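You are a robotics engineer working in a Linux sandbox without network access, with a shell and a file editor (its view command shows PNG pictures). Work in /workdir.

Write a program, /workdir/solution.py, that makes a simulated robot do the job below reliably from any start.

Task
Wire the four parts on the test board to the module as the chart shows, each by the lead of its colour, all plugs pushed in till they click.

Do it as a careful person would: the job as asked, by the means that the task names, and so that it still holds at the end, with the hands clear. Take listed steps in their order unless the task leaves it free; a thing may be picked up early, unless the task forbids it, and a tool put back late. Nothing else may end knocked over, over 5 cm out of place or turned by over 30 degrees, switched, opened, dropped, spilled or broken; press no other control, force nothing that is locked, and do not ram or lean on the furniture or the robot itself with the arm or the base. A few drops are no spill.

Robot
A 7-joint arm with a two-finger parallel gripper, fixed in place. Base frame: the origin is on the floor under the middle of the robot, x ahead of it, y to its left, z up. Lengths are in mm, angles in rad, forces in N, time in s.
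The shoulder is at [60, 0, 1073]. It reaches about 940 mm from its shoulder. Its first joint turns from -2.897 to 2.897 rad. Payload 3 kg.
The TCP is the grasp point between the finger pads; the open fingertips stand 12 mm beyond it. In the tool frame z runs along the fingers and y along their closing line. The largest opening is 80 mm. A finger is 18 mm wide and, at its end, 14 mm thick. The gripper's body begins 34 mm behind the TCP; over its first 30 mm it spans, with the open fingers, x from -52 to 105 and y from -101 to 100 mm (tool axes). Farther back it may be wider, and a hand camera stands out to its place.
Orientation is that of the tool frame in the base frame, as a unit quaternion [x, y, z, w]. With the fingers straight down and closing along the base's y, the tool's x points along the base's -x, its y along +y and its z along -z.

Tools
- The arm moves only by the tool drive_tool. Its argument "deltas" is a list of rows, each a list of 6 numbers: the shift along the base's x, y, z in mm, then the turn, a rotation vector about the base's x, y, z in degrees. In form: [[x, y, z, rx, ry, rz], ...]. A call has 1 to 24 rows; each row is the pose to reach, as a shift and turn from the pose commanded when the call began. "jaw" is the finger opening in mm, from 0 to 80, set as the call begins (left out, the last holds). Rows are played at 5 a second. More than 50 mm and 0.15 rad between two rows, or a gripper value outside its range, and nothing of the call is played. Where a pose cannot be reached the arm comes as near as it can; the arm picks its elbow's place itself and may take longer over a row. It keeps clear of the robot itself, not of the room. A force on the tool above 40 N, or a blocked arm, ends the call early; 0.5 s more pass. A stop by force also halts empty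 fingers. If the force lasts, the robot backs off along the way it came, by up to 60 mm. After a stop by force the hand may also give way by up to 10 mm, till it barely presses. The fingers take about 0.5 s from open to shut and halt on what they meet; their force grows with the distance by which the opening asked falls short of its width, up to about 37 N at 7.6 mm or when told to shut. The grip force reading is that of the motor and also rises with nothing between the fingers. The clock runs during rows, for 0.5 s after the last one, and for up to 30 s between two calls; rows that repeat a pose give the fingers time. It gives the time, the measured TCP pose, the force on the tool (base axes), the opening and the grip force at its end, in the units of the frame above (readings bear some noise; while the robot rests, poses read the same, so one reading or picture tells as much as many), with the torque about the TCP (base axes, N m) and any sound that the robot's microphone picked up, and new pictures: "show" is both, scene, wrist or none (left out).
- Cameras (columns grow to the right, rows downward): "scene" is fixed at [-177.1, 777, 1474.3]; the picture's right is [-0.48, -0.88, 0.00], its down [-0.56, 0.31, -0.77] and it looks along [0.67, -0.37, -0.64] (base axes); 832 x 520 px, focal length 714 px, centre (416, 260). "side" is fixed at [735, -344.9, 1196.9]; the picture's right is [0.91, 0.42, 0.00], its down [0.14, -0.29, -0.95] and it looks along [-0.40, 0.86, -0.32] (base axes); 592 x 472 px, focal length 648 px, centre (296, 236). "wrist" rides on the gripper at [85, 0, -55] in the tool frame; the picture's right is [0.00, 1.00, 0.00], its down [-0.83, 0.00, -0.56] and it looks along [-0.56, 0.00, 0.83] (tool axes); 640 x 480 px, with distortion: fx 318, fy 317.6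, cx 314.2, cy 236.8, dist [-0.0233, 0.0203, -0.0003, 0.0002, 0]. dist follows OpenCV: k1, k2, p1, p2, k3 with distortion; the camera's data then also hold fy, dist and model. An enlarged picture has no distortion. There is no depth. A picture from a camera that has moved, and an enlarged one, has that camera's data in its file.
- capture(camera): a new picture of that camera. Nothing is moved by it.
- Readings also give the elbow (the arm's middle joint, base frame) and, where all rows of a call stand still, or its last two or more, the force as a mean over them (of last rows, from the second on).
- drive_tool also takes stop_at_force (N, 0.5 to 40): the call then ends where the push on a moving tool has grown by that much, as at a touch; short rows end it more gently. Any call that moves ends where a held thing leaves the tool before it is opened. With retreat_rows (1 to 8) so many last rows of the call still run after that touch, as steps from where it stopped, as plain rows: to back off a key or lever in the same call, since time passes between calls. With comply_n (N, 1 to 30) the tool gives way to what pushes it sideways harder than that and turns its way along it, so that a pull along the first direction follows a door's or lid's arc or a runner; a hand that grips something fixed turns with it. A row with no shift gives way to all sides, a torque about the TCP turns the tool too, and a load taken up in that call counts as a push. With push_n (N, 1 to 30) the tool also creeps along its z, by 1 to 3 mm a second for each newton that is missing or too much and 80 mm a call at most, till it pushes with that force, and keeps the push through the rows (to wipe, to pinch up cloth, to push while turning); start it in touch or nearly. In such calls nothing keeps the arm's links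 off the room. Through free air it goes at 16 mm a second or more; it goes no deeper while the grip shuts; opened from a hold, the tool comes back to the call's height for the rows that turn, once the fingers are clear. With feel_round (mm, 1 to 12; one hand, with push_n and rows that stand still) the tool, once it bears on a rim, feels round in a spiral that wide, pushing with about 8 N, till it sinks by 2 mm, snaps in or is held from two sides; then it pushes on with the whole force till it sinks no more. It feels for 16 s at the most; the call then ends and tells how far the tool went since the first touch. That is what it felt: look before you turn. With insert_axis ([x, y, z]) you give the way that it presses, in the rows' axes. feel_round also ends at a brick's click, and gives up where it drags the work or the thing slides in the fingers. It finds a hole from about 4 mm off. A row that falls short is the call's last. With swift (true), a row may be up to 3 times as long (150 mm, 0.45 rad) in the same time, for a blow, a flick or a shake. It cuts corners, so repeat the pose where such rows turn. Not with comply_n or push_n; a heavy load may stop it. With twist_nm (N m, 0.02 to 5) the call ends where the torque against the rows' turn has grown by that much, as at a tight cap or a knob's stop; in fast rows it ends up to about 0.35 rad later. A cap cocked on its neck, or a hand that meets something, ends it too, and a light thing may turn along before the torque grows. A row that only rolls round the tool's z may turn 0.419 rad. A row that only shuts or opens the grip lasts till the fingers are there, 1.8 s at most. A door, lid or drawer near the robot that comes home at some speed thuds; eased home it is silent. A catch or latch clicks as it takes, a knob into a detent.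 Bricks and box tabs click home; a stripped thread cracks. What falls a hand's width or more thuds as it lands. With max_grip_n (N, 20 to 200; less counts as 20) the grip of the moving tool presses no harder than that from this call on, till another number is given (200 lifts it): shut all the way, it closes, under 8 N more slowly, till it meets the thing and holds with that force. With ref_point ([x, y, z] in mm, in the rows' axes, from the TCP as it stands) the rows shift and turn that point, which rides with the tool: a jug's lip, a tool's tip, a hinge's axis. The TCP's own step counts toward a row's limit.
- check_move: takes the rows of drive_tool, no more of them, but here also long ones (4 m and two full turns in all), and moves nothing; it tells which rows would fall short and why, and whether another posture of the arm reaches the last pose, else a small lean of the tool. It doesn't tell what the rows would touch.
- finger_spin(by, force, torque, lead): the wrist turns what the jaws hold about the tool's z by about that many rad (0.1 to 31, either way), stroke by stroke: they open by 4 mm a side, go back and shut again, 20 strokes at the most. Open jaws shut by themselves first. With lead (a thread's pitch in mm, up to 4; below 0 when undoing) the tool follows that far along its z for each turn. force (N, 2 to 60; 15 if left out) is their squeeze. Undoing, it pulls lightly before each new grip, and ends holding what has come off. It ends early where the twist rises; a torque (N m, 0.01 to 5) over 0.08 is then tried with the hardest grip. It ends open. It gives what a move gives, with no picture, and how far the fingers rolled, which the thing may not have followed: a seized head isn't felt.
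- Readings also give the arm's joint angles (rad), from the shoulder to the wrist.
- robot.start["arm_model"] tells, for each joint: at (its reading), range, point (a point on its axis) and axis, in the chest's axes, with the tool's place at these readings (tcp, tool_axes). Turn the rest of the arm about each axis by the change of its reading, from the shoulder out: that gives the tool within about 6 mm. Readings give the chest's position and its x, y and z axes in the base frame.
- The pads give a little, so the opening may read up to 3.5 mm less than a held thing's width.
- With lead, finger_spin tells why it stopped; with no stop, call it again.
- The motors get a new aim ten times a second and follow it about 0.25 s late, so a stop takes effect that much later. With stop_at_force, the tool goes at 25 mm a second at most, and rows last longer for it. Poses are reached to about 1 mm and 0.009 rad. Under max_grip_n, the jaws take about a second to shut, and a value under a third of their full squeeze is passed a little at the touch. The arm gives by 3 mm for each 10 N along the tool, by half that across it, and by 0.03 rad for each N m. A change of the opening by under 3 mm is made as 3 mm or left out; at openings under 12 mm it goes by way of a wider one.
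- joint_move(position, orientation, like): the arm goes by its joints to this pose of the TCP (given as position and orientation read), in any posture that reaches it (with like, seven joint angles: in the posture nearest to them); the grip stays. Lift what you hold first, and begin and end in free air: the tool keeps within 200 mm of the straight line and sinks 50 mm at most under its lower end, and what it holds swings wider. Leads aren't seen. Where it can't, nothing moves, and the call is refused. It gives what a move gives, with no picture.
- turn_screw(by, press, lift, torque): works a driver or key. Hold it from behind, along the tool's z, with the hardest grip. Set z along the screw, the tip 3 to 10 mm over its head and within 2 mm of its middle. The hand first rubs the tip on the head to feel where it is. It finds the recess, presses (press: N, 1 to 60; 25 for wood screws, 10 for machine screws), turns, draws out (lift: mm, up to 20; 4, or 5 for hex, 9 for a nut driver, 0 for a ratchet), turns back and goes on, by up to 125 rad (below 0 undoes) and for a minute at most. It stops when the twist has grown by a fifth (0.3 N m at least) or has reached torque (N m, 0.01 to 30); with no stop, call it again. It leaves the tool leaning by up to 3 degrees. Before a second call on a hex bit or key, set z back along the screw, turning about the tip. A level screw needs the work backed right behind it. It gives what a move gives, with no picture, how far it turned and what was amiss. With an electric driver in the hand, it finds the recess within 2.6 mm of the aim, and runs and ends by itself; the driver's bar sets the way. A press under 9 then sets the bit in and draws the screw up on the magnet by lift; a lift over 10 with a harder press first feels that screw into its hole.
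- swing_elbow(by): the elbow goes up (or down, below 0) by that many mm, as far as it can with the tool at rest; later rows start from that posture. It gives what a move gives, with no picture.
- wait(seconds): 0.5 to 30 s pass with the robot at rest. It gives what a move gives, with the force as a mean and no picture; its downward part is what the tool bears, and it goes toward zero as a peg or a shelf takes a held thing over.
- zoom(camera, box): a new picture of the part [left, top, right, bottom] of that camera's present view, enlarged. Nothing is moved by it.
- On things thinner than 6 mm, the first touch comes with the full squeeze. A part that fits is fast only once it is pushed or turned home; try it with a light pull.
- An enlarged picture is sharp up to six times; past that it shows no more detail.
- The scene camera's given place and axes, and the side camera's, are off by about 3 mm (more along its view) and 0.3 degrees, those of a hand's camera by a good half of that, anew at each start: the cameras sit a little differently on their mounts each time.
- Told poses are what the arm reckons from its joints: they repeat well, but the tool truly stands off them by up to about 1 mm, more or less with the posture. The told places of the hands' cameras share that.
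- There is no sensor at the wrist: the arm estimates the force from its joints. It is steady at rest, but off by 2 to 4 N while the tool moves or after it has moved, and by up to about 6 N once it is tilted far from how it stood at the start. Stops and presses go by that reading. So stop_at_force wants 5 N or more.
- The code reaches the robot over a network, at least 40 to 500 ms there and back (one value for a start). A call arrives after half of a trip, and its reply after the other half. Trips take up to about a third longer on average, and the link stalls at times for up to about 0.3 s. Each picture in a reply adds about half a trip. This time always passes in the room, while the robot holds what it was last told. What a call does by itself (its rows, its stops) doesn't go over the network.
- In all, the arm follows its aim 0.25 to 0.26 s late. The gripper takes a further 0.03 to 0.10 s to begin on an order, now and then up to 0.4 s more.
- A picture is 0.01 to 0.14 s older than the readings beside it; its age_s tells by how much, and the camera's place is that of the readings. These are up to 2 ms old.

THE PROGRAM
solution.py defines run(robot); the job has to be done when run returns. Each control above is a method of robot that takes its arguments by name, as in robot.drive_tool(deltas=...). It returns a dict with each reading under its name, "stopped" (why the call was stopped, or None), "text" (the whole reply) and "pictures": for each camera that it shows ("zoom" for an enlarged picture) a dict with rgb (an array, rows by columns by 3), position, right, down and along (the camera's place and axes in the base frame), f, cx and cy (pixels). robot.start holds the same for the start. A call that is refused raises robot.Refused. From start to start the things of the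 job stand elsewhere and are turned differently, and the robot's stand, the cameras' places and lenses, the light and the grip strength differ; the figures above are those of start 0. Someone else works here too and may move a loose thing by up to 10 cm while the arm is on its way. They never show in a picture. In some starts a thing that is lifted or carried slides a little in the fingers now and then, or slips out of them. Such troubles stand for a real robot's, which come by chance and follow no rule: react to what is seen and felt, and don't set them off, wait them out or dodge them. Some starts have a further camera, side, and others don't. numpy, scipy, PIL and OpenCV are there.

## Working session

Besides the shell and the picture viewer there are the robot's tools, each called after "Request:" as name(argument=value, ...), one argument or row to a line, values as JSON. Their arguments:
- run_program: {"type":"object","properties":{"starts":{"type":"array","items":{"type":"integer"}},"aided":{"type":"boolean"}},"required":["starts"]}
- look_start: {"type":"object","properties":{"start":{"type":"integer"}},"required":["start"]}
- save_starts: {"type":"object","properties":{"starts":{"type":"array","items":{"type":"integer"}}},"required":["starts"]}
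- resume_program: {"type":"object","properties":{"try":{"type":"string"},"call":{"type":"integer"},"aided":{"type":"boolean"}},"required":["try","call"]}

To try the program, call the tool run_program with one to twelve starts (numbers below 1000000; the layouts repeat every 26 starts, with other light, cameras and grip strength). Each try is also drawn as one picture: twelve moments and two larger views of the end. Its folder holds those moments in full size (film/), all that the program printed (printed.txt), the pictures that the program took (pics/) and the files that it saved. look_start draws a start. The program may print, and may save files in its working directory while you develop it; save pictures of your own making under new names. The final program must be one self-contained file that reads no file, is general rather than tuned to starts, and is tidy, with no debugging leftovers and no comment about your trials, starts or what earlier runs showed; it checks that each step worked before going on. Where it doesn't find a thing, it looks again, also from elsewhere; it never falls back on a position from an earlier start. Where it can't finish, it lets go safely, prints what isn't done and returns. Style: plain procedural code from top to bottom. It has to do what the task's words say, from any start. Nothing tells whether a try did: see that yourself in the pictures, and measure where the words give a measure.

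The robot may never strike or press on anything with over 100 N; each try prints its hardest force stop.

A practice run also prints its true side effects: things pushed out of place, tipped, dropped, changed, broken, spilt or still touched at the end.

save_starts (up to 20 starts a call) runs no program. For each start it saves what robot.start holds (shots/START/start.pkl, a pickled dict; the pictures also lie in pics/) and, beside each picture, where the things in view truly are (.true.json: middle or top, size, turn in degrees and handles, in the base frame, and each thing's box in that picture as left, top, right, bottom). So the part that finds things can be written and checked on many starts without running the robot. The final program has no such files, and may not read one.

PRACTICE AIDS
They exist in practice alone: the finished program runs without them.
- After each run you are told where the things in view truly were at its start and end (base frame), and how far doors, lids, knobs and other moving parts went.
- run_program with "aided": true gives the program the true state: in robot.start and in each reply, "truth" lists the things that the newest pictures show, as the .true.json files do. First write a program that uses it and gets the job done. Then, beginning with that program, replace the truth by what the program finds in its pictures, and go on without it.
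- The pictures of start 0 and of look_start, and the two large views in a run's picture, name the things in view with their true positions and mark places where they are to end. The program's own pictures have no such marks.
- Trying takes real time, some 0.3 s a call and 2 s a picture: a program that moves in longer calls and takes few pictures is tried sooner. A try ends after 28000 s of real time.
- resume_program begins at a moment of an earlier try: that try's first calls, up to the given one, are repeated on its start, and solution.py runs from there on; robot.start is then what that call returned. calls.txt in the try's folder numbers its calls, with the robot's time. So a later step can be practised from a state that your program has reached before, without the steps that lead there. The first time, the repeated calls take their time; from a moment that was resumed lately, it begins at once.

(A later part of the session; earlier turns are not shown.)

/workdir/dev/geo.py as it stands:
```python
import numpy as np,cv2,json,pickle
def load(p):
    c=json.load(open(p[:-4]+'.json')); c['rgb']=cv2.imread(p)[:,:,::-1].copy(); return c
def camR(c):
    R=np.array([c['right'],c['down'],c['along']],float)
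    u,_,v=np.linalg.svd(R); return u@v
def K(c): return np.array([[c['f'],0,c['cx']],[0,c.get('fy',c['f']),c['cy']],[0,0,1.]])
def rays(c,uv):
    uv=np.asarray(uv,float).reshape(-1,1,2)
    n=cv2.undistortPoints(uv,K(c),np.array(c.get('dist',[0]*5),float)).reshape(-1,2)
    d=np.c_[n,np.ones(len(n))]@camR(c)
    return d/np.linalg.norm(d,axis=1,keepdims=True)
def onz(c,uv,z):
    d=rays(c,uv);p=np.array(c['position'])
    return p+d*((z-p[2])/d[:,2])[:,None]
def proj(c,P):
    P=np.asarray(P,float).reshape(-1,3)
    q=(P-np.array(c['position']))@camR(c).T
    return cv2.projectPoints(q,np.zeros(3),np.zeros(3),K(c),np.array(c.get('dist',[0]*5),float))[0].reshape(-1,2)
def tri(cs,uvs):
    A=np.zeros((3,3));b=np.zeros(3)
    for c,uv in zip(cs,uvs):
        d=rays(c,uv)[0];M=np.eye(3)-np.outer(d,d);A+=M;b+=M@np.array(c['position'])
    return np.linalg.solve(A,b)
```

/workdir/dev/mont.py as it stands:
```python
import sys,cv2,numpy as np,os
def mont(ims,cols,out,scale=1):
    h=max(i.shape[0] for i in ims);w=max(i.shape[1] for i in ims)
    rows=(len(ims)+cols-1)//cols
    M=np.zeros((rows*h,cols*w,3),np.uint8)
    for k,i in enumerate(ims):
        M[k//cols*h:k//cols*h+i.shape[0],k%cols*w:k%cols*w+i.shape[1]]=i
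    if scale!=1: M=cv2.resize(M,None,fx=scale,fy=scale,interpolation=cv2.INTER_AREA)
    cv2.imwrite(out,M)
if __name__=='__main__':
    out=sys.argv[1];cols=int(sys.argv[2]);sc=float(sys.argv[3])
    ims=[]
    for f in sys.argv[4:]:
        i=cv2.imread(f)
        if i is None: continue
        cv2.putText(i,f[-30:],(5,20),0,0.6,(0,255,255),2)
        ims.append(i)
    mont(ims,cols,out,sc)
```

View /workdir/view/a.png

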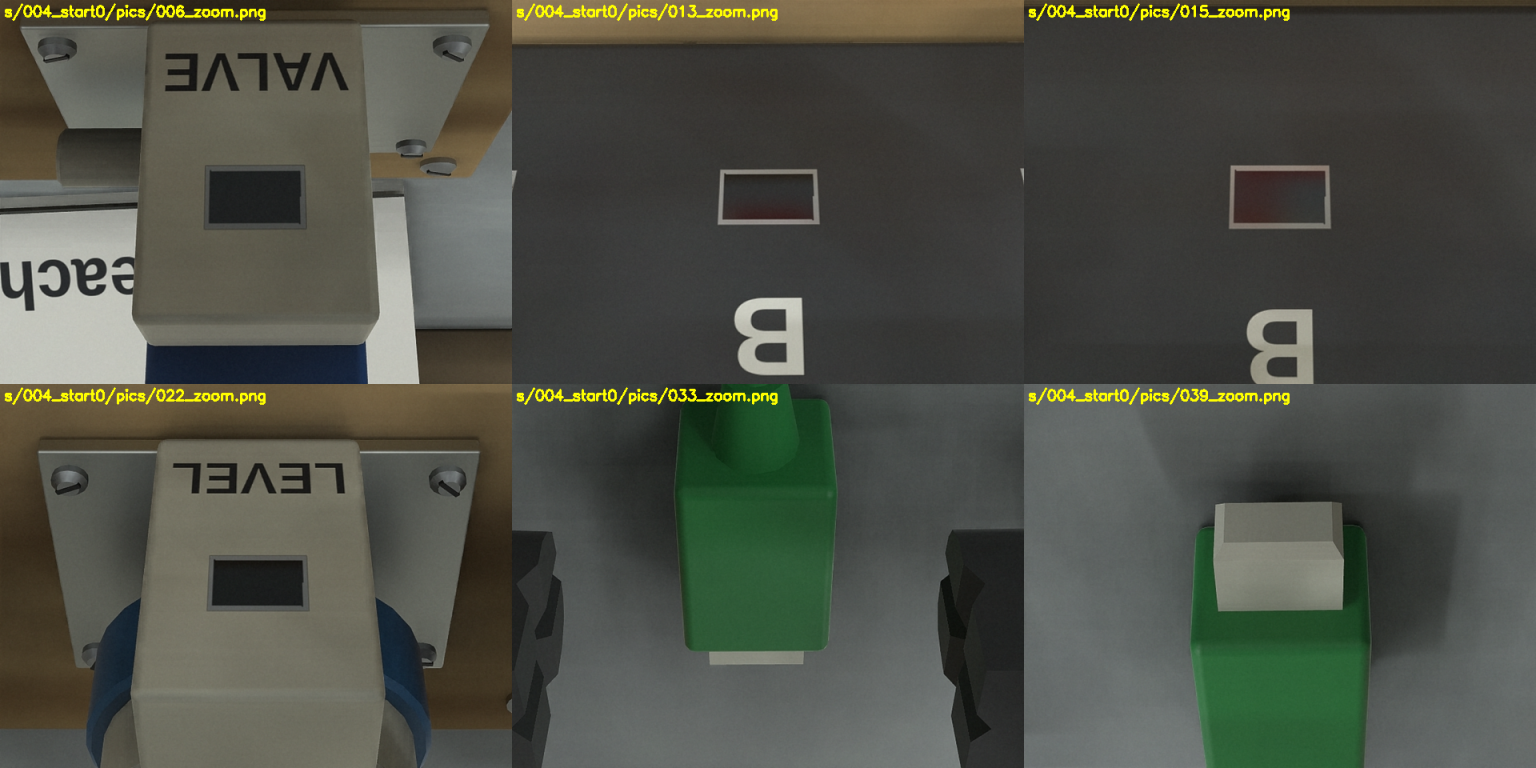

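```bash
cd /workdir; cat > dev/m1.py <<'E'
import sys;sys.path.insert(0,'dev')
from geo import *
import glob
from scipy.ndimage import map_coordinates,gaussian_filter1d
from scipy.optimize import least_squares
Zs=sorted(glob.glob('runs/004_start0/pics/*zoom.png'))
O=np.array([480,552,0.]);a=np.radians(45)
n=np.array([np.cos(a),np.sin(a),0]);l=np.array([-n[1],n[0],0]);Z=np.array([0,0,1.])
out=[]
for k,s in enumerate((255,155,21,-63,-155,-255)):
    cs=[load(Zs[2*k]),load(Zs[2*k+1])]
    C=[]
    for c in cs:
        g=c['rgb'].astype(np.float32).mean(2)
        ys=np.arange(-15,15,.05);zs=np.arange(-12,12,.05)
        P=O+l*(s+ys[None,:,None])+Z*(781+zs[:,None,None])
        uv=proj(c,P).reshape(len(zs),len(ys),2).astype(np.float32)
        r=cv2.remap(g,uv[...,0],uv[...,1],cv2.INTER_CUBIC)
        out.append(cv2.resize(r,None,fx=.5,fy=.5))
        h=gaussian_filter1d(r[200:280].mean(0),1.5,order=1);v=gaussian_filter1d(r[:,230:370].mean(1),1.5,order=1)
        y0=ys[120+np.argmin(h[120:240])];y1=ys[360+np.argmax(h[360:480])]
        z0=zs[100+np.argmin(v[100:220])];z1=zs[260+np.argmax(v[260:380])]
        Y0=ys[120+np.argmax(h[120:240])];Y1=ys[360+np.argmin(h[360:480])]
        Z0=zs[100+np.argmax(v[100:220])];Z1=zs[260+np.argmin(v[260:380])]
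        print(s,'inner',np.round([y0,y1,y1-y0,z0,z1,z1-z0],2),'outer',np.round([Y1-Y0,Z1-Z0],2))
        C.append(proj(c,O+l*(s+(y0+y1)/2)+Z*(781+(z0+z1)/2)))
    p=tri(cs,C);print('   tri',((p-O)@np.array([n,l,Z]).T).round(2))
E
python3 dev/m1.py; python3 - <<'E'
import sys;sys.path.insert(0,'/workdir/dev')
from geo import *
import glob
from mont import mont
O=np.array([480,552,0.]);a=np.radians(45)
n=np.array([np.cos(a),np.sin(a),0]);l=np.array([-n[1],n[0],0]);Z=np.array([0,0,1.])
ims=[]
for f in ('/workdir/runs/003_start0/pics/001_wrist.png','/workdir/runs/003_start0/pics/029_side.png'):
    c=load(f);im=c['rgb'][:,:,::-1].copy()
    box=(70,190,570,330) if 'wrist' in f else (290,220,590,445)
    k=3 if 'wrist' in f else 3
    im=cv2.resize(im[box[1]:box[3],box[0]:box[2]],None,fx=k,fy=k,interpolation=cv2.INTER_CUBIC)
    ims.append(im)
cv2.imwrite('/workdir/view/a.png',ims[0])
E
```

```text
255 inner [-6.05  6.15 12.2  -3.    3.95  6.95] outer [13.25  8.25]
255 inner [-6.35  5.95 12.3  -2.85  4.15  7.  ] outer [13.3  8.3]
   tri [-4.2000e-01  2.5492e+02  7.8177e+02]
155 inner [-6.25  6.   12.25 -2.9   4.05  6.95] outer [13.25  8.25]
155 inner [-6.   6.3 12.3 -2.8  4.2  7. ] outer [13.3  8.3]
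   tri [-3.1000e-01  1.5501e+02  7.8179e+02]
21 inner [-6.2   6.05 12.25 -2.95  4.    6.95] outer [13.45  8.5 ]
21 inner [-6.25  6.   12.25 -2.65  4.3   6.95] outer [13.45  8.45]
   tri [-7.1000e-01  2.0900e+01  7.8202e+02]
-63 inner [-6.25  6.   12.25 -2.85  4.15  7.  ] outer [13.45  8.5 ]
-63 inner [-6.05  6.2  12.25 -2.55  4.45  7.  ] outer [13.45  8.5 ]
   tri [-7.1000e-01 -6.3030e+01  7.8214e+02]
-155 inner [-6.3   5.95 12.25 -2.8   4.15  6.95] outer [13.2   8.25]
-155 inner [-6.05  6.2  12.25 -2.55  4.45  7.  ] outer [13.25  8.3 ]
   tri [-6.6000e-01 -1.5505e+02  7.8213e+02]
-255 inner [-6.3   5.95 12.25 -2.25  4.7   6.95] outer [13.15  8.15]
-255 inner [-6.    6.2  12.2  -2.3   4.65  6.95] outer [13.2  8.2]
   tri [ 1.2000e-01 -2.5504e+02  7.8214e+02]
```

View /workdir/view/a.png

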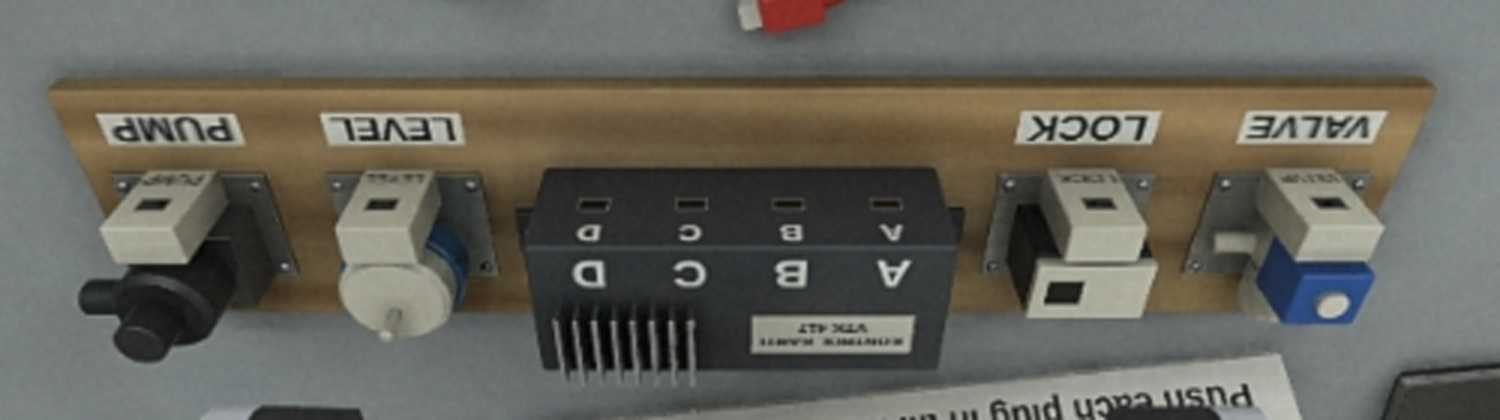

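```bash
cd /workdir; python3 - <<'E'
import sys;sys.path.insert(0,'/workdir/dev')
from geo import *
O=np.array([480,552,0.]);a=np.radians(45)
n=np.array([np.cos(a),np.sin(a),0]);l=np.array([-n[1],n[0],0]);Z=np.array([0,0,1.]);B=np.array([n,l,Z])
c=load('runs/003_start0/pics/001_wrist.png')
def U(u,v): return (70+(u+.5)/3-.5,190+(v+.5)/3-.5)
def hit(c,uv,ax,val):
    d=B@rays(c,uv)[0];p=B@(np.array(c['position'])-O);return (p+d*(val-p[ax])/d[ax]).round(1)
print('sock',hit(c,U(595,205),0,0),hit(c,U(1330,203),0,0))
print('mod bot',hit(c,U(545,168),0,0),hit(c,U(937,168),0,0),'top',hit(c,U(527,246),0,0),hit(c,U(955,246),0,0))
print('mod rear',hit(c,U(543,368),2,808),hit(c,U(937,368),2,808))
print('part top',hit(c,U(102,228),0,0),hit(c,U(190,228),0,0))
print('board',[hit(c,U(*u),2,756) for u in ((47,90),(1436,90),(280,310),(1220,310))],[hit(c,U(*u),2,740) for u in ((57,80),(1425,78))])
print('pump top',hit(c,U(140,340),1,-255),'stem',hit(c,U(386,337),1,-155),'valve',hit(c,U(1331,305),1,255),'lock',hit(c,U(1093,262),1,155))
c2=load('runs/003_start0/pics/002_wrist.png')
print('fin',(B@(tri([c,c2],[U(565,385),(219,402)])-O)).round(1),(B@(tri([c,c2],[U(557,321),(212,367)])-O)).round(1))
s=load('runs/003_start0/pics/000_scene.png')
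print('chart',[hit(s,u,2,740) for u in ((122,500),(241,264))])
s2=load('runs/003_start0/pics/000_side.png')
print('chart top',(B@(tri([s,s2],[(105,107),(672,118)])-O)).round(1))
print('table',[hit(s,u,2,740) for u in ((618,148),(570,519),(270,97))])
print('labels',[hit(c,U(*u),2,756) for u in ((97,114),(243,146),(321,114),(463,146),(1022,112),(1155,144))])
E
```

```text
sock [  0.  -62.9 781.9] [  0.  254.7 781.1]
mod bot [ -0.  -88.9 754.9] [  0.   88.9 755.1] top [  0.  -87.4 808.9] [  0.   86.7 809. ]
mod rear [ 73.2 -89.5 808. ] [ 73.3  88.4 808. ]
part top [   0.  -268.   797.6] [   0.  -231.   797.6]
board [array([ -42.3, -298.7,  756. ]), array([-41.9, 298.5, 756. ]), array([  88.4, -233.5,  756. ]), array([ 88.7, 243.2, 756. ])] [array([ -37.8, -305.6,  740. ]), array([-38.4, 304.8, 740. ])]
pump top [  42.1 -255.   821. ] stem [  50.4 -155.   811. ] valve [ 36.3 255.  806.3] lock [ 26.7 155.  789. ]
fin [ 73.8 -80.1 816.3] [ 45.7 -83.3 803.7]
chart [array([142.6, 287.9, 740. ]), array([ 204.2, -127.8,  740. ])]
chart top [ 361.9 -111.8 1030.5]
table [array([-344.5, -655.5,  740. ]), array([-351.1,  167.8,  740. ]), array([ 404.2, -659.1,  740. ])]
labels [array([ -30. , -281.7,  756. ]), array([ -13. , -222.5,  756. ]), array([ -30. , -183.2,  756. ]), array([ -12.9, -123.8,  756. ]), array([-30.8, 122. , 756. ]), array([-13.8, 184.3, 756. ])]
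```

```bash
cd /workdir; cat > dev/coarse.py <<'E'
import sys;sys.path.insert(0,'/workdir/dev')
from geo import *
import time
from scipy.optimize import minimize
def grid(xs,ys,zs): return np.array(np.meshgrid(xs,ys,zs)).reshape(3,-1).T.astype(float)
PARTS=np.array([255,155,-155,-255])
def model():
    wood=np.vstack([grid([-36,-6],np.linspace(-290,290,16),[15]),grid([-21],[-205,-100,-60,-20,20,60,100,205],[15])])
    plain=np.vstack([grid([-56],np.linspace(-290,290,12),[0]),grid([-30,10],[-320,320],[0]),grid([-22],np.r_[PARTS-15,PARTS+15],[15])])
    dark=np.vstack([grid([0],[-78,-42,0,42,78],[25,55]),grid([25],[-78,-42,0,42,78],[69])])
    pale=np.vstack([grid([12],PARTS,[58]),grid([-22],PARTS,[15])])
    return wood,plain,dark,pale
def fastproj(c,P):
    q=(P-np.array(c['position']))@camR(c).T
    z=np.maximum(q[...,2],1)
    return c['cx']+c['f']*q[...,0]/z,c['cy']+c['f']*q[...,1]/z
def feats(c):
    im=np.log(cv2.GaussianBlur(c['rgb'].astype(np.float32),(0,0),1.2)+6)
    r,g,b=im[...,0],im[...,1],im[...,2]
    wood=np.clip(np.minimum((r-b)/0.5,np.minimum((r-g)/0.15,(g-b)/0.25)),0,1)
    return wood,im.mean(2)
def score(c,F,H):
    M=model();P=np.vstack(M);k=np.cumsum([len(m) for m in M])[:-1]
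    co,si=np.cos(H[:,3:4]),np.sin(H[:,3:4])
    W=np.stack([H[:,0:1]+co*P[:,0]-si*P[:,1],H[:,1:2]+si*P[:,0]+co*P[:,1],H[:,2:3]+P[:,2]],-1)
    u,v=[a.astype(np.float32) for a in fastproj(c,W)]
    w=np.split(cv2.remap(F[0],u,v,cv2.INTER_LINEAR),k,1)
    g=np.split(cv2.remap(F[1],u,v,cv2.INTER_LINEAR,borderValue=float(np.median(F[1]))),k,1)
    return np.clip(w[0].mean(1)-w[1].mean(1)-0.5*w[2].mean(1),0,1)*np.clip(g[3].mean(1)-g[2].mean(1),0,1.2)
def find(c):
    F=feats(c)
    G=grid(np.arange(-300,950,14),np.arange(-950,950,14),[740]);r=np.hypot(G[:,0],G[:,1]);G=G[(r>350)&(r<1000)]
    u,v=fastproj(c,G);h,w=F[0].shape;G=G[(u>0)&(u<w)&(v>0)&(v<h)]
    H=np.vstack([np.c_[G,np.arctan2(G[:,1],G[:,0])+a] for a in np.radians(np.arange(-45,46,3))])
    s=np.concatenate([score(c,F,H[i:i+20000]) for i in range(0,len(H),20000)])
    best=H[np.argmax(s)]
    for st in (6,3,1.5):
        D=np.array(np.meshgrid(*[np.arange(-3,4)]*2,[0],np.arange(-3,4))).reshape(4,-1).T*[st,st,st,st/300]
        s2=score(c,F,best+D);best=(best+D)[np.argmax(s2)]
    far=np.hypot(*(H[:,:2]-best[:2]).T)>150
    return best,s2.max(),s[far].max()
if __name__=='__main__':
    out={}
    for s in range(26):
        d=pickle.load(open(f'shots/{s}/start.pkl','rb'));t=time.time()
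        b,sc,s2=find(d['pictures']['scene']);b2,sc2,s22=find(d['pictures']['side'])
        T=json.load(open(f'shots/{s}/pics/000_scene.true.json'))['things']
        R=np.array([[np.cos(b[3]),np.sin(b[3])],[-np.sin(b[3]),np.cos(b[3])]])
        txt=''
        for col in ('red','green','yellow','blue'):
            txt+=' |'+col[0]
            for t_ in T:
                if t_['name']==col+' plug':
                    q=R@(np.array(t_['centre'][:2])-b[:2]);txt+=' %d,%d,%d'%(q[0],q[1],(t_['yaw']-90-np.degrees(b[3])+180)%360-180)
        print(s,b[:2].round().astype(int),'y%.0f az%.0f r%.0f'%(np.degrees(b[3]),np.degrees(np.arctan2(b[1],b[0]-60)),np.hypot(b[0]-60,b[1])),'%.2f/%.2f %.2f/%.2f d%.0f'%(sc,s2,sc2,s22,np.hypot(*(b-b2)[:2])),txt)
        out[s]=list((b+b2)/2)
    json.dump(out,open('dev/boards.json','w'));print(time.time()-t)
E
python3 dev/coarse.py
```

```text
0 [492 551] y46 az52 r700 0.80/0.11 0.81/0.15 d15  |r -85,29,102 -134,19,102 |g -107,-102,-100 -157,-94,-97 |y -209,39,72 -257,52,74 |b -234,-68,-64 -277,-92,-61
1 [509 503] y44 az48 r674 0.74/0.13 0.71/0.13 d16  |r -86,132,121 -127,105,122 |g -95,-61,-59 -139,-87,-59 |y -203,98,72 -248,114,70 |b -227,-13,-65 -272,-34,-65
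2 [582 520] y45 az45 r737 0.97/0.13 0.87/0.11 d10  |r -96,43,94 -146,40,92 |g -96,-118,-108 -143,-102,-108 |y -185,169,47 -215,179,57 |b -205,-64,-122 -248,-37,-122
3 [633 475] y45 az40 r744 0.82/0.11 0.80/0.10 d16  |r -73,131,100 -123,121,100 |g -86,-37,-92 -136,-35,-92 |y -216,70,90 -266,70,90 |b -213,-79,-96 -264,-74,-96
4 [566 475] y45 az43 r694 0.85/0.10 0.58/0.07 d25  |r -92,96,83 -142,101,82 |g -101,-55,-82 -151,-61,-82 |y -146,25,77 -196,34,79 |b -207,-100,-77 -255,-111,-77
5 [520 514] y45 az48 r689 0.79/0.12 0.77/0.12 d8  |r -82,18,90 -132,17,90 |g -74,-69,-94 -125,-64,-94 |y -199,60,96 -249,55,96 |b -225,-82,-99 -274,-73,-99
6 [565 472] y44 az43 r691 0.72/0.14 0.80/0.09 d27  |r -77,112,88 -126,113,88 |g -80,-60,-87 -129,-62,-87 |y -207,13,71 -254,28,71 |b -206,-123,-72 -253,-138,-72
7 [517 593] y45 az52 r749 0.98/0.14 0.88/0.13 d14  |r -106,36,91 -155,35,91 |g -82,-77,-88 -132,-78,-88 |y -227,7,82 -276,13,82 |b -218,-105,-123 -259,-77,-123
8 [584 522] y45 az45 r739 0.77/0.14 0.62/0.09 d11  |r -105,125,108 -151,107,110 |g -74,-43,-94 -124,-40,-94 |y -203,133,66 -245,158,63 |b -205,-30,-87 -254,-32,-87
9 [482 544] y45 az52 r688 0.91/0.11 0.76/0.14 d17  |r -93,86,103 -142,76,103 |g -71,16,-85 -121,13,-85 |y -175,10,104 -224,-1,104 |b -200,-91,-51 -239,-121,-51
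10 [514 450] y45 az45 r639 0.89/0.16 0.81/0.08 d7  |r -81,99,104 -130,87,104 |g -94,2,-88 -144,1,-88 |y -175,130,112 -221,110,112 |b -219,-97,-105 -267,-83,-105
11 [522 584] y45 az52 r744 0.94/0.09 0.81/0.10 d12  |r -89,42,84 -138,48,84 |g -90,-51,-60 -134,-75,-60 |y -181,39,82 -230,46,82 |b -194,-31,-63 -239,-52,-63
12 [510 592] y46 az53 r744 0.77/0.13 0.76/0.14 d9  |r -96,79,104 -144,67,104 |g -93,-27,-105 -141,-14,-105 |y -218,88,107 -265,72,107 |b -192,-92,-68 -239,-108,-69
13 [592 512] y45 az44 r739 0.92/0.09 0.54/0.11 d5  |r -80,86,80 -130,94,80 |g -97,8,-90 -148,10,-90 |y -227,16,84 -277,22,84 |b -167,-117,-75 -215,-130,-75
14 [481 557] y45 az53 r698 0.94/0.08 0.77/0.09 d10  |r -84,111,80 -134,120,80 |g -85,25,-100 -135,35,-100 |y -195,126,80 -244,135,80 |b -231,-73,-72 -278,-88,-72
15 [496 448] y44 az46 r626 0.79/0.11 0.79/0.15 d15  |r -64,119,79 -114,130,79 |g -99,-23,-87 -147,-25,-81 |y -185,47,122 -228,20,122 |b -192,-69,-74 -239,-82,-72
16 [621 480] y46 az41 r738 0.76/0.11 0.83/0.10 d4  |r -94,96,73 -141,110,73 |g -75,13,-82 -125,7,-82 |y -232,84,119 -275,60,119 |b -203,-6,-72 -250,-21,-72
17 [509 459] y45 az46 r642 0.79/0.06 0.82/0.09 d16  |r -115,92,80 -165,100,80 |g -85,-37,-99 -135,-31,-98 |y -214,76,90 -264,75,90 |b -193,-25,-71 -241,-38,-71
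18 [508 524] y45 az50 r689 1.03/0.13 0.47/0.03 d12  |r -83,43,113 -129,23,113 |g -73,-95,-96 -123,-89,-96 |y -171,91,77 -220,102,77 |b -230,-71,-74 -278,-85,-74
19 [504 604] y45 az54 r750 0.64/0.10 0.78/0.10 d24  |r -86,72,78 -134,83,78 |g -86,-79,-114 -130,-56,-110 |y -192,61,79 -240,70,79 |b -173,-44,-82 -223,-53,-80
20 [593 450] y45 az40 r698 0.87/0.11 0.58/0.06 d2  |r -98,96,81 -147,104,81 |g -81,-54,-77 -130,-65,-77 |y -102,20,65 -147,41,65 |b -213,-65,-82 -262,-71,-82
21 [442 518] y45 az54 r644 0.88/0.10 0.63/0.09 d5  |r -73,73,100 -123,68,97 |g -83,-18,-116 -128,3,-116 |y -184,44,78 -232,54,76 |b -241,-24,-119 -285,0,-119
22 [563 553] y45 az48 r748 0.69/0.05 0.54/0.03 d15  |r -75,65,86 -126,67,86 |g -108,-66,-67 -156,-86,-67 |y -221,-13,75 -269,0,75 |b -216,-79,-80 -265,-87,-80
23 [585 522] y45 az45 r740 0.81/0.10 0.76/0.10 d18  |r -79,14,69 -126,33,69 |g -108,-91,-81 -158,-98,-81 |y -185,96,68 -232,114,68 |b -206,-97,-74 -255,-109,-74
24 [585 458] y45 az41 r697 1.05/0.12 0.97/0.09 d16  |r -99,101,69 -145,119,69 |g -113,37,-84 -163,32,-84 |y -210,58,83 -260,64,83 |b -216,-88,-122 -259,-62,-122
25 [586 516] y45 az44 r737 0.65/0.07 0.96/0.12 d12  |r -81,121,52 -122,151,52 |g -64,-2,-88 -114,-4,-88 |y -179,101,74 -227,114,74 |b -164,-140,-103 -212,-129,-104
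1.3730132579803467
```

```bash
cd /workdir; cat > dev/base.py <<'E'
import numpy as np, pickle, cv2
from scipy.spatial.transform import Rotation as Rot
Z=np.array([0,0,1.])
st={}
def toolR(yaw,tilt=0,roll=0):
    return Rot.from_euler('z',yaw,degrees=True)*Rot.from_euler('x',roll,degrees=True)*Rot.from_euler('y',-tilt,degrees=True)*Rot.from_quat([0,1,0,0])
def init(robot,O=(479.7,551.7,0),a=45):
    st['robot']=robot;st['p']=np.array(robot.start['position']);st['R']=Rot.from_quat(robot.start['orientation']);st['r']=robot.start
    st['O']=np.array(O,float);st['a']=a;st['B']=Rot.from_euler('z',a,degrees=True)
def W(p): return st['O']+st['B'].apply(p)
def Bf(p): return st['B'].inv().apply(np.array(p)-st['O'])
def go(p,h,tilt=0,roll=0,step=30,quiet=False,hold=1,**k):
    p=W(np.array(p,float));R=toolR(h+st['a'],tilt,roll)
    d=p-st['p'];rv=(R*st['R'].inv()).as_rotvec()
    n=int(min(24-hold,max(1,np.ceil(np.linalg.norm(d)/step),np.ceil(np.linalg.norm(rv)/0.13))))
    rows=[list(d*i/n)+list(np.degrees(rv)*i/n) for i in range(1,n+1)]
    r=st['robot'].drive_tool(deltas=rows+[rows[-1]]*hold,**k)
    st['p']=p;st['R']=R;st['r']=r
    e=(Rot.from_quat(r['orientation'])*R.inv()).as_rotvec(degrees=True)
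    if not quiet: print(Bf(p).round(1),h,'err',(Bf(r['position'])-Bf(p)).round(1),st['B'].inv().apply(e).round(1),'F',st['B'].inv().apply(r['wrist_force']).round(1),'gap',r['finger_gap'],r['grasp_force'],r['stopped'],{k:v for k,v in r.items() if 'sound' in k or 'hear' in k})
    if r['stopped']:
        print(r['text']);st['p']=np.array(r['position']);st['R']=Rot.from_quat(r['orientation'])
    return r
def plugs(col,pr=True):
    r=st['robot'].capture(camera='scene');T=r['truth'];T=T['things'] if isinstance(T,dict) else T
    L=[(Bf(t['centre']),(t['yaw']+90-st['a']+180)%360-180,t['tilt'],t['foot_top_z']) for t in T if t['name']==col+' plug']
    if pr: print('   ',col,[(p.round().tolist(),h,t,f) for p,h,t,f in L])
    return L
def pj(c,P):
    q=np.array([c['right'],c['down'],c['along']])@(P-np.array(c['position']))
    return np.array([c['cx']+c['f']*q[0]/q[2],c['cy']+c['f']*q[1]/q[2]])
def zoom(cam,P,w):
    c=st['robot'].start['pictures'][cam];u=pj(c,W(np.array(P,float)));H,Wd=c['rgb'].shape[:2];h=w*H/Wd
    u=np.clip(u,[w/2,h/2],[Wd-w/2,H-h/2])
    return st['robot'].zoom(camera=cam,box=[int(v) for v in (u[0]-w/2,u[1]-h/2,u[0]+w/2,u[1]+h/2)])
E
cat > dev/e1.py <<'E'
def run(robot):
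    init(robot)
    go([-150,0,950],0)
    p,h,_,_=min(plugs('red'),key=lambda a:a[0][0])
    go([p[0],p[1],820],h,jaw=34)
    go([p[0],p[1],780],h,show='wrist')
    go([p[0],p[1],754],h,step=10)
    go([p[0],p[1],754],h,jaw=0,hold=4,show='wrist')
    robot.zoom(camera='wrist',box=[250,290,378,410])
    zoom('side',p,100)
    go([p[0],p[1],800],h,step=15,show='wrist');plugs('red')
    robot.zoom(camera='wrist',box=[250,290,378,410])
    go([-130,21,800],0,step=15,show='wrist');plugs('red')
    go([-42,21,788.5],0,step=15,show='wrist');plugs('red')
    robot.zoom(camera='wrist',box=[250,290,378,410])
    zoom('side',[-20,21,781],100)
    for x in (-36,-30,-26,-24,-22,-20,-18,-16,-14,-12,-10,-8):
        r=go([x,21,788.5],0)
        if 'click' in r['text']: print(r['text'])
    plugs('red');zoom('side',[-20,21,781],100)
    go([-12,21,788.5],0)
    go([-12,21,788.5],0,jaw=30,hold=3)
    go([-20,21,850],0,show='wrist')
    go([-120,21,1000],0,show='wrist');plugs('red')
E
cat dev/base.py dev/e1.py > solution.py
```

```text
(no output)
```

Request:
run_program(
  starts=[0],
  aided=true,
)

```text
start 0: the program ran to its end; ended at 41 s after 36 calls; force stops 0; side effects: none; picture: runs/005_start0/film.png
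truly, at the start (base frame, mm): red lead middle [307.0, 546.0, 744.0]; red plug middle [411.0, 511.0, 747.0], turned -122.0 degrees; red plug middle [384.0, 469.0, 747.0], turned -122.0 degrees; blue lead middle [472.0, 282.0, 744.0]; blue plug middle [377.0, 335.0, 747.0], turned 71.0 degrees; blue plug middle [364.0, 288.0, 747.0], turned 74.0 degrees; yellow lead middle [243.0, 509.0, 744.0]; yellow plug middle [317.0, 429.0, 747.0], turned -152.0 degrees; yellow plug middle [274.0, 404.0, 747.0], turned -150.0 degrees; green lead middle [532.0, 302.0, 743.0]; green plug middle [490.0, 402.0, 747.0], turned 35.0 degrees; green plug middle [449.0, 372.0, 747.0], turned 38.0 degrees
truly, at the end (base frame, mm): red lead middle [346.0, 535.0, 753.0]; red plug middle [414.0, 512.0, 747.0], turned -133.0 degrees; red plug middle [457.0, 557.0, 782.0], turned -45.0 degrees; blue lead middle [472.0, 282.0, 744.0]; blue plug middle [377.0, 335.0, 747.0], turned 71.0 degrees; blue plug middle [364.0, 288.0, 747.0], turned 74.0 degrees; yellow lead middle [252.0, 509.0, 744.0]; yellow plug middle [323.0, 425.0, 747.0], turned -162.0 degrees; yellow plug middle [274.0, 404.0, 747.0], turned -150.0 degrees; green lead middle [532.0, 302.0, 743.0]; green plug middle [490.0, 402.0, 747.0], turned 35.0 degrees; green plug middle [449.0, 372.0, 747.0], turned 38.0 degrees; wiring chart middle [593.0, 806.0, 873.0], turned -37.0 degrees
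5.2 37.3 None {}
[-126.1    9.2  800. ] -77.0 err [-0.1 -0.3 -0.4] [ 0.2 -0.  -0. ] F [-1.5 -0.8 -0.9] gap 15.2 37.3 None {}
    red [([-77.0, 20.0, 747.0], -77.0, 90, [740.0, 754.0]), ([-126.0, 9.0, 792.0], -77.0, 90, [785.0, 800.0])]
[-130.   21.  800.] 0 err [-0.  -0.4 -0.1] [ 0.1 -0.  -0.1] F [-1.7 -0.7 -0.6] gap 15.2 37.2 None {}
    red [([-77.0, 20.0, 747.0], -77.0, 90, [740.0, 754.0]), ([-130.0, 21.0, 792.0], 0.0, 90, [785.0, 800.0])]
[-42.   21.  788.5] 0 err [ 0.2 -0.1  0.1] [ 0.1 -0.  -0.1] F [0.1 0.6 0.1] gap 15.2 36.7 None {}
    red [([-77.0, 20.0, 747.0], -77.0, 90, [740.0, 754.0]), ([-42.0, 20.0, 781.0], 0.0, 90, [774.0, 788.0])]
[-36.   21.  788.5] 0 err [ 0.1  0.4 -0.7] [ 0.1 -0.  -0.1] F [-2.1 -0.6  1.2] gap 15.2 37.2 None {}
[-30.   21.  788.5] 0 err [-0.6 -0.1 -0.4] [ 0.1 -0.  -0.1] F [-1.2  0.8  1.7] gap 15.2 36.9 None {}
[-26.   21.  788.5] 0 err [ 0.2  0.4 -0.3] [ 0.1 -0.  -0.1] F [-1.1 -0.3  1.8] gap 15.2 36.9 None {}
[-24.   21.  788.5] 0 err [ 0.5  0.1 -0.2] [ 0.1 -0.  -0.1] F [-0.5  0.6  1. ] gap 15.2 37.2 None {}
[-22.   21.  788.5] 0 err [-0.1  0.4 -0.2] [ 0.1 -0.  -0.1] F [-1.2  0.1  0.3] gap 15.2 37.4 None {}
[-20.   21.  788.5] 0 err [-0.3  0.   0.8] [ 0.1 -0.  -0.1] F [-4.   0.6  2.5] gap 15.2 36.8 None {}
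[-18.   21.  788.5] 0 err [-1.2  0.1  0.9] [ 0.1 -0.  -0.1] F [-6.   1.1  2.5] gap 15.2 36.6 None {}
[-16.   21.  788.5] 0 err [-2.9  0.   0.9] [ 0.   0.1 -0.1] F [-10.    0.9   3.7] gap 15.2 37.0 None {}
[-14.   21.  788.5] 0 err [-2.9  0.1  0.8] [ 0.   0.1 -0.1] F [-11.4  -0.1   4.3] gap 15.1 37.0 None {}
[-12.   21.  788.5] 0 err [-4.3  0.4  0.8] [-0.   0.3 -0.1] F [-15.5  -0.9   5.9] gap 15.1 37.4 None {}
[-10.   21.  788.5] 0 err [-2.3  0.1  0.8] [ 0.   0.1 -0.1] F [-8.5  1.   4.3] gap 15.1 36.8 None {'heard': 'snap'}
[ -8.   21.  788.5] 0 err [-3.7  0.1  0.8] [-0.   0.3 -0.1] F [-13.3   0.    6.2] gap 15.1 37.1 None {}
    red [([-75.0, 18.0, 747.0], -88.0, 90, [740.0, 754.0]), ([-12.0, 20.0, 782.0], 0.0, 90, [775.0, 789.0])]
[-12.   21.  788.5] 0 err [0.3 0.1 0.7] [ 0.1 -0.1 -0.1] F [-1.4  1.1  2.7] gap 15.1 36.8 None {}
[-12.   21.  788.5] 0 err [ 0.3  0.  -0.1] [ 0.1 -0.1 -0.1] F [0.  1.1 0.3] gap 30.1 0.0 None {}
[-20.  21. 850.] 0 err [-0.4  0.1  0. ] [ 0.1 -0.1 -0.1] F [1.2 0.5 0.3] gap 30.1 0.0 None {}
[-120.   21. 1000.] 0 err [-0.6 -0.4 -0.2] [ 0.1 -0.1 -0.1] F [-2.3  0.7  1.1] gap 30.1 0.3 None {}
    red [([-75.0, 18.0, 747.0], -88.0, 90, [740.0, 754.0]), ([-12.0, 20.0, 782.0], 0.0, 91, [774.0, 789.0])]
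```

```bash
cd /workdir; P=runs/005_start0/pics; head -8 runs/005_start0/printed.txt; ls $P/*.png | xargs -n1 basename | tr '\n' ' '; Z=($(ls $P/*zoom.png)); Wr=($(ls $P/*wrist.png)); python3 dev/mont.py view/a.png 3 0.75 ${Z[0]} ${Z[1]} ${Z[3]} ${Z[4]} ${Z[5]} ${Wr[4]} ${Wr[5]} ${Wr[6]} ${Wr[7]}
```

```text
[-150.    0.  950.] 0 err [-0.1  0.8 -0.2] [0. 0. 0.] F [-1.4 -0.3  0.3] gap 80.0 0.1 None {}
    red [([-77.0, 20.0, 747.0], -77.0, 90, [740.0, 754.0]), ([-126.0, 9.0, 747.0], -77.0, 90, [740.0, 754.0])]
[-126.1    9.2  820. ] -77.0 err [ 0.4 -0.1  0.3] [ 0.2 -0.  -0.2] F [-0.1 -0.6  0.2] gap 34.3 0.1 None {}
[-126.1    9.2  780. ] -77.0 err [-0.2 -0.4  0.1] [ 0.2  0.1 -0. ] F [-1.2  0.2 -0.1] gap 34.3 0.0 None {}
[-126.1    9.2  754. ] -77.0 err [-0.1  0.1  0. ] [ 0.2  0.1 -0. ] F [-1.1  1.4  1.8] gap 34.3 0.1 None {}
[-126.1    9.2  754. ] -77.0 err [-0.1  0.   0.8] [ 0.2 -0.  -0. ] F [-1.5  1.6  3.9] gap 15.2 37.3 None {}
[-126.1    9.2  800. ] -77.0 err [-0.1 -0.3 -0.4] [ 0.2 -0.  -0. ] F [-1.5 -0.8 -0.9] gap 15.2 37.3 None {}
    red [([-77.0, 20.0, 747.0], -77.0, 90, [740.0, 754.0]), ([-126.0, 9.0, 792.0], -77.0, 90, [785.0, 800.0])]
000_scene.png 000_side.png 000_wrist.png 002_scene.png 004_wrist.png 007_wrist.png 008_zoom.png 009_zoom.png 010_wrist.png 011_scene.png 012_zoom.png 013_wrist.png 014_scene.png 015_wrist.png 016_scene.png 017_zoom.png 018_zoom.png 033_scene.png 034_zoom.png 037_wrist.png 038_wrist.png 040_scene.png 
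```

View /workdir/view/a.png

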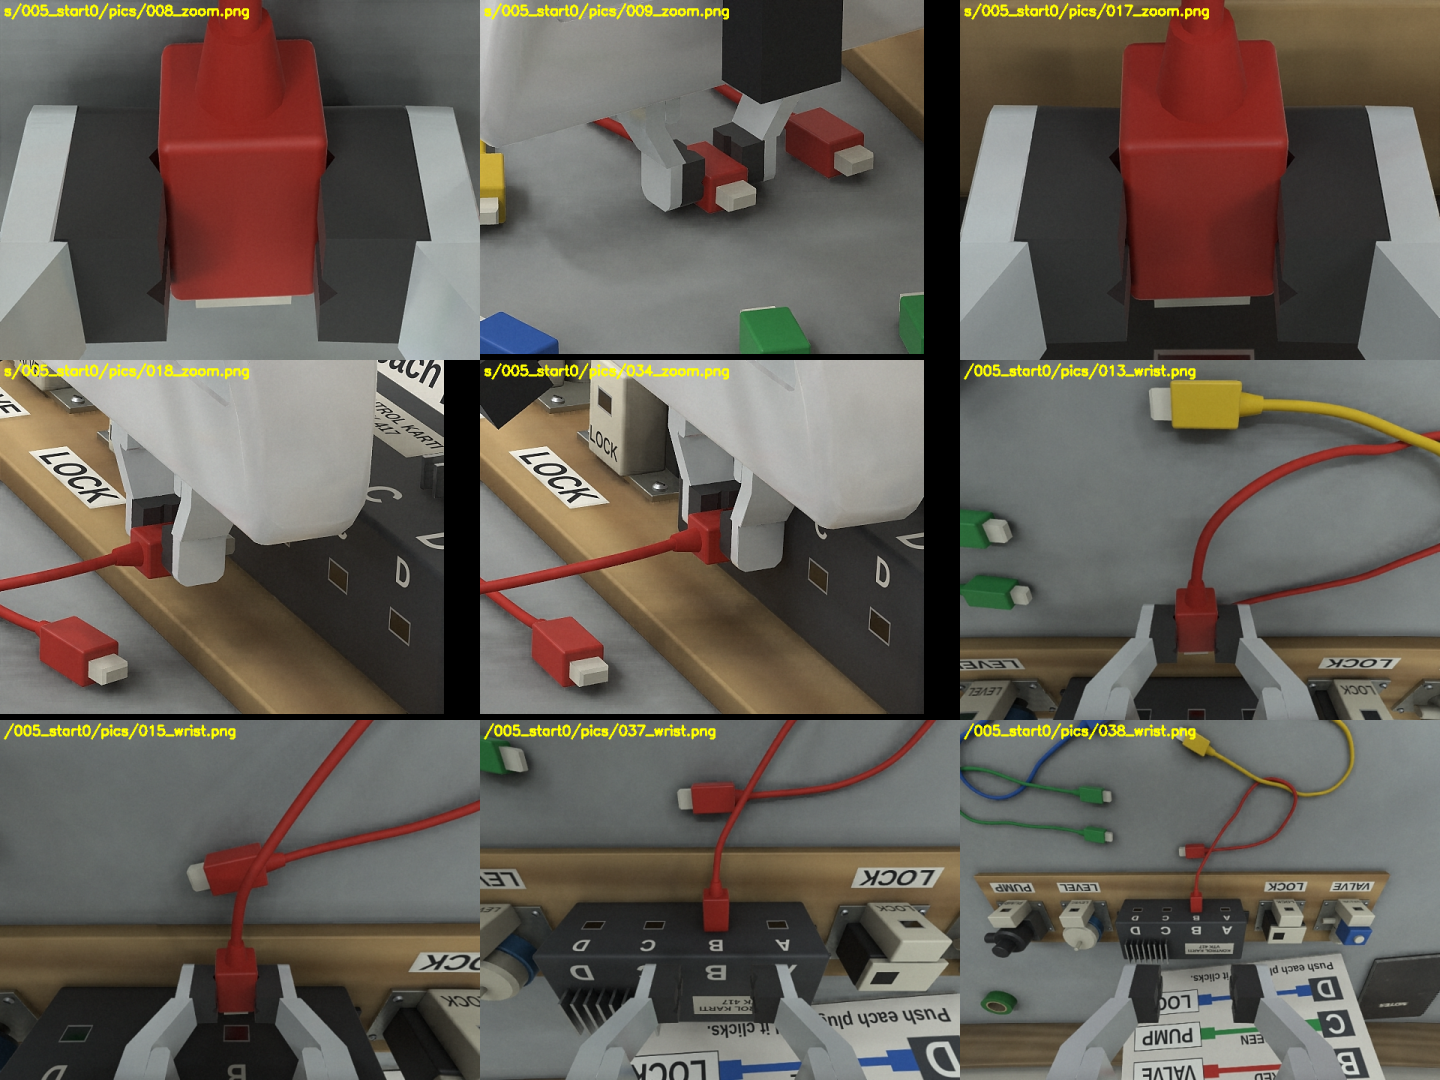

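```bash
cd /workdir; cat > dev/e2.py <<'E'
def run(robot):
    init(robot)
    go([-150,0,950],0,quiet=True)
    # press and drag
    p,h,_,_=max(plugs('red'),key=lambda a:a[0][0])
    go([p[0],p[1],800],0,jaw=0,quiet=True)
    go([p[0],p[1],772],0,show='wrist')
    r=go([p[0],p[1],758],0,step=2,stop_at_force=6)
    z=r['position'][2]
    go([p[0],p[1],z-1.5],0)
    zoom('side',p,100)
    go([p[0]-15,p[1]-40,z-1.5],30,step=5);plugs('red')
    zoom('side',p,130)
    go([p[0]-15,p[1]-40,820],30,quiet=True);plugs('red')
    # rolled grip
    p,h,_,_=max(plugs('green'),key=lambda a:a[0][0])
    go([p[0],p[1],830],h,jaw=28,roll=-15,quiet=True)
    q=p+[2.5,0,0]
    go([q[0],q[1],775],h,roll=-15)
    r=go([q[0],q[1],750],h,roll=-15,step=2,stop_at_force=6)
    z=r['position'][2]
    go([q[0],q[1],z+1],h,roll=-15)
    zoom('scene',p,100)
    go([q[0],q[1],z+1],h,roll=-15,jaw=0,hold=4)
    zoom('scene',p,100)
    go([q[0],q[1],800],h,roll=-15);plugs('green')
    robot.zoom(camera='wrist',box=[250,290,378,410])
    go([-130,-60,815],h,roll=0);plugs('green')
    go([-130,-60,812],h,roll=60);plugs('green')
    zoom('scene',[-130,-60,780],200)
    go([-130,-60,812],h,roll=60,jaw=40,hold=3);plugs('green')
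    go([-130,-60,900],h,roll=0,quiet=True)
    go([-120,0,950],0,show='wrist',quiet=True);plugs('green')
E
cat dev/base.py dev/e2.py > solution.py
```

```text
(no output)
```

Request:
run_program(
  starts=[0],
  aided=true,
)

```text
start 0: the program ran to its end; ended at 38 s after 33 calls; force stops 2, the hardest at 51 N; side effects: none; picture: runs/006_start0/film.png
truly, at the start (base frame, mm): red lead middle [307.0, 546.0, 744.0]; red plug middle [411.0, 511.0, 747.0], turned -122.0 degrees; red plug middle [384.0, 469.0, 747.0], turned -122.0 degrees; blue lead middle [472.0, 282.0, 744.0]; blue plug middle [377.0, 335.0, 747.0], turned 71.0 degrees; blue plug middle [364.0, 288.0, 747.0], turned 74.0 degrees; yellow lead middle [243.0, 509.0, 744.0]; yellow plug middle [317.0, 429.0, 747.0], turned -152.0 degrees; yellow plug middle [274.0, 404.0, 747.0], turned -150.0 degrees; green lead middle [532.0, 302.0, 743.0]; green plug middle [490.0, 402.0, 747.0], turned 35.0 degrees; green plug middle [449.0, 372.0, 747.0], turned 38.0 degrees
truly, at the end (base frame, mm): red lead middle [308.0, 543.0, 744.0]; red plug middle [413.0, 505.0, 747.0], turned -120.0 degrees; red plug middle [384.0, 469.0, 747.0], turned -122.0 degrees; blue lead middle [472.0, 282.0, 744.0]; blue plug middle [377.0, 335.0, 747.0], turned 71.0 degrees; blue plug middle [364.0, 288.0, 747.0], turned 74.0 degrees; yellow lead middle [243.0, 509.0, 744.0]; yellow plug middle [317.0, 429.0, 747.0], turned -152.0 degrees; yellow plug middle [274.0, 404.0, 747.0], turned -150.0 degrees; green lead middle [532.0, 302.0, 743.0]; green plug middle [490.0, 402.0, 747.0], turned 35.0 degrees; green plug middle [449.0, 372.0, 747.0], turned 38.0 degrees; wiring chart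 middle [593.0, 806.0, 873.0], turned -37.0 degrees
3] F [-0.1  1.8 -0.2] gap 0.0 28.7 None {}
    green [([-99.0, -113.0, 747.0], 80.0, 90, [740.0, 754.0]), ([-149.0, -105.0, 747.0], 83.0, 88, [740.0, 755.0])]
[-130.  -60.  815.] 80.0 err [-0.1  0.2  0.7] [ 0.1 -0.3  0.2] F [-0.3 -1.3  0.3] gap 0.0 28.4 None {}
    green [([-99.0, -113.0, 747.0], 80.0, 90, [740.0, 754.0]), ([-149.0, -105.0, 747.0], 83.0, 88, [740.0, 755.0])]
[-130.  -60.  812.] 80.0 err [ 0.2 -0.7  3.3] [ -2.1 -14.9  -0.6] F [-0.5 -0.2  0.1] gap 0.0 0.1 stopped in row 9: the force on the tool passed its limit at 40 N (the readings are from after the stop); the commanded pose is now the measured one {}
time_s: 30.1
position: [430.9, 417.0, 815.3]
orientation: [0.819, -0.429, -0.182, 0.336]
wrist_force: [-0.2, -0.5, 0.1]
wrist_torque: [-0.21, 0.13, -0.12]
finger_gap: 0.0
grasp_force: 0.1
joint angles: [0.346, 0.981, 0.6, 1.419, -0.264, 1.644, -1.171]
elbow: [326.9, 146.1, 1191.9]
joints allow a turn about the tool's z of: [3.665, -2.793]
chest position: [-0.1, 0.0, 1073.0]
chest axes: [[1.0, 0.0001, 0.0], [-0.0001, 1.0, 0.0], [0.0, 0.0, 1.0]]
stops so far: 1, the hardest at 40 N
stopped in row 9: the force on the tool passed its limit at 40 N (the readings are from after the stop); the commanded pose is now the measured one
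    green [([-99.0, -113.0, 747.0], 80.0, 90, [740.0, 754.0]), ([-149.0, -105.0, 747.0], 83.0, 88, [740.0, 755.0])]
[-130.  -60.  812.] 80.0 err [ 1.2 -1.6  9.4] [ -1.9 -12.8  -0.8] F [-2.1 -1.3  0.7] gap 40.0 0.0 stopped in row 3: the force on the tool passed its limit at 51 N (the readings are from after the stop); the commanded pose is now the measured one {}
time_s: 31.9
position: [432.2, 417.1, 821.4]
orientation: [0.811, -0.427, -0.19, 0.351]
wrist_force: [-0.6, -2.4, 0.7]
wrist_torque: [0.0, 0.1, -0.23]
finger_gap: 40.0
grasp_force: 0.0
joint angles: [0.36, 1.004, 0.595, 1.363, -0.25, 1.71, -1.173]
elbow: [327.8, 150.1, 1185.0]
joints allow a turn about the tool's z of: [3.665, -2.793]
chest position: [-0.4, -0.2, 1073.0]
chest axes: [[1.0, 0.0001, 0.0003], [-0.0001, 1.0, 0.0003], [-0.0003, -0.0003, 1.0]]
stops so far: 2, the hardest at 51 N
stopped in row 3: the force on the tool passed its limit at 51 N (the readings are from after the stop); the commanded pose is now the measured one
    green [([-99.0, -113.0, 747.0], 80.0, 90, [740.0, 754.0]), ([-149.0, -105.0, 747.0], 83.0, 88, [740.0, 755.0])]
    green [([-99.0, -113.0, 747.0], 80.0, 90, [740.0, 754.0]), ([-149.0, -105.0, 747.0], 83.0, 88, [740.0, 755.0])]
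```

```bash
cd /workdir; R=runs/006_start0; P=$R/pics; head -16 $R/printed.txt | cut -c1-230; Z=($(ls $P/*zoom.png)); python3 dev/mont.py view/a.png 3 0.6 ${Z[0]} ${Z[1]} ${Z[2]} ${Z[3]} ${Z[5]}
```

```text
    red [([-77.0, 20.0, 747.0], -77.0, 90, [740.0, 754.0]), ([-126.0, 9.0, 747.0], -77.0, 90, [740.0, 754.0])]
[-77.4  19.8 772. ] 0 err [ 0.1  0.6 -0.2] [-0.  -0.1  0. ] F [-0.3  2.1  1.2] gap 0.0 28.3 None {}
[-77.4  19.8 758. ] 0 err [0.1 0.4 8. ] [-0.  -0.1  0. ] F [-1.7  1.3  2. ] gap 0.0 28.4 stopped in row 6: the force on the tool changed by as much as was asked; the commanded pose now lies on the row's line, as far along as the t
time_s: 9.0
position: [410.8, 511.4, 766.0]
orientation: [-0.383, 0.924, 0.0, 0.001]
wrist_force: [-2.1, -0.3, 2.0]
wrist_torque: [-0.07, -0.1, 0.15]
finger_gap: 0.0
grasp_force: 28.4
joint angles: [0.691, 0.726, 0.276, 1.902, -0.347, 0.56, 0.41]
elbow: [253.1, 188.9, 1257.1]
joints allow a turn about the tool's z of: [2.443, -4.538]
chest position: [-0.1, 0.0, 1073.0]
chest axes: [[1.0, 0.0, 0.0], [0.0, 1.0, 0.0], [0.0, 0.0, 1.0]]
stopped in row 6: the force on the tool changed by as much as was asked; the commanded pose now lies on the row's line, as far along as the tool got
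```

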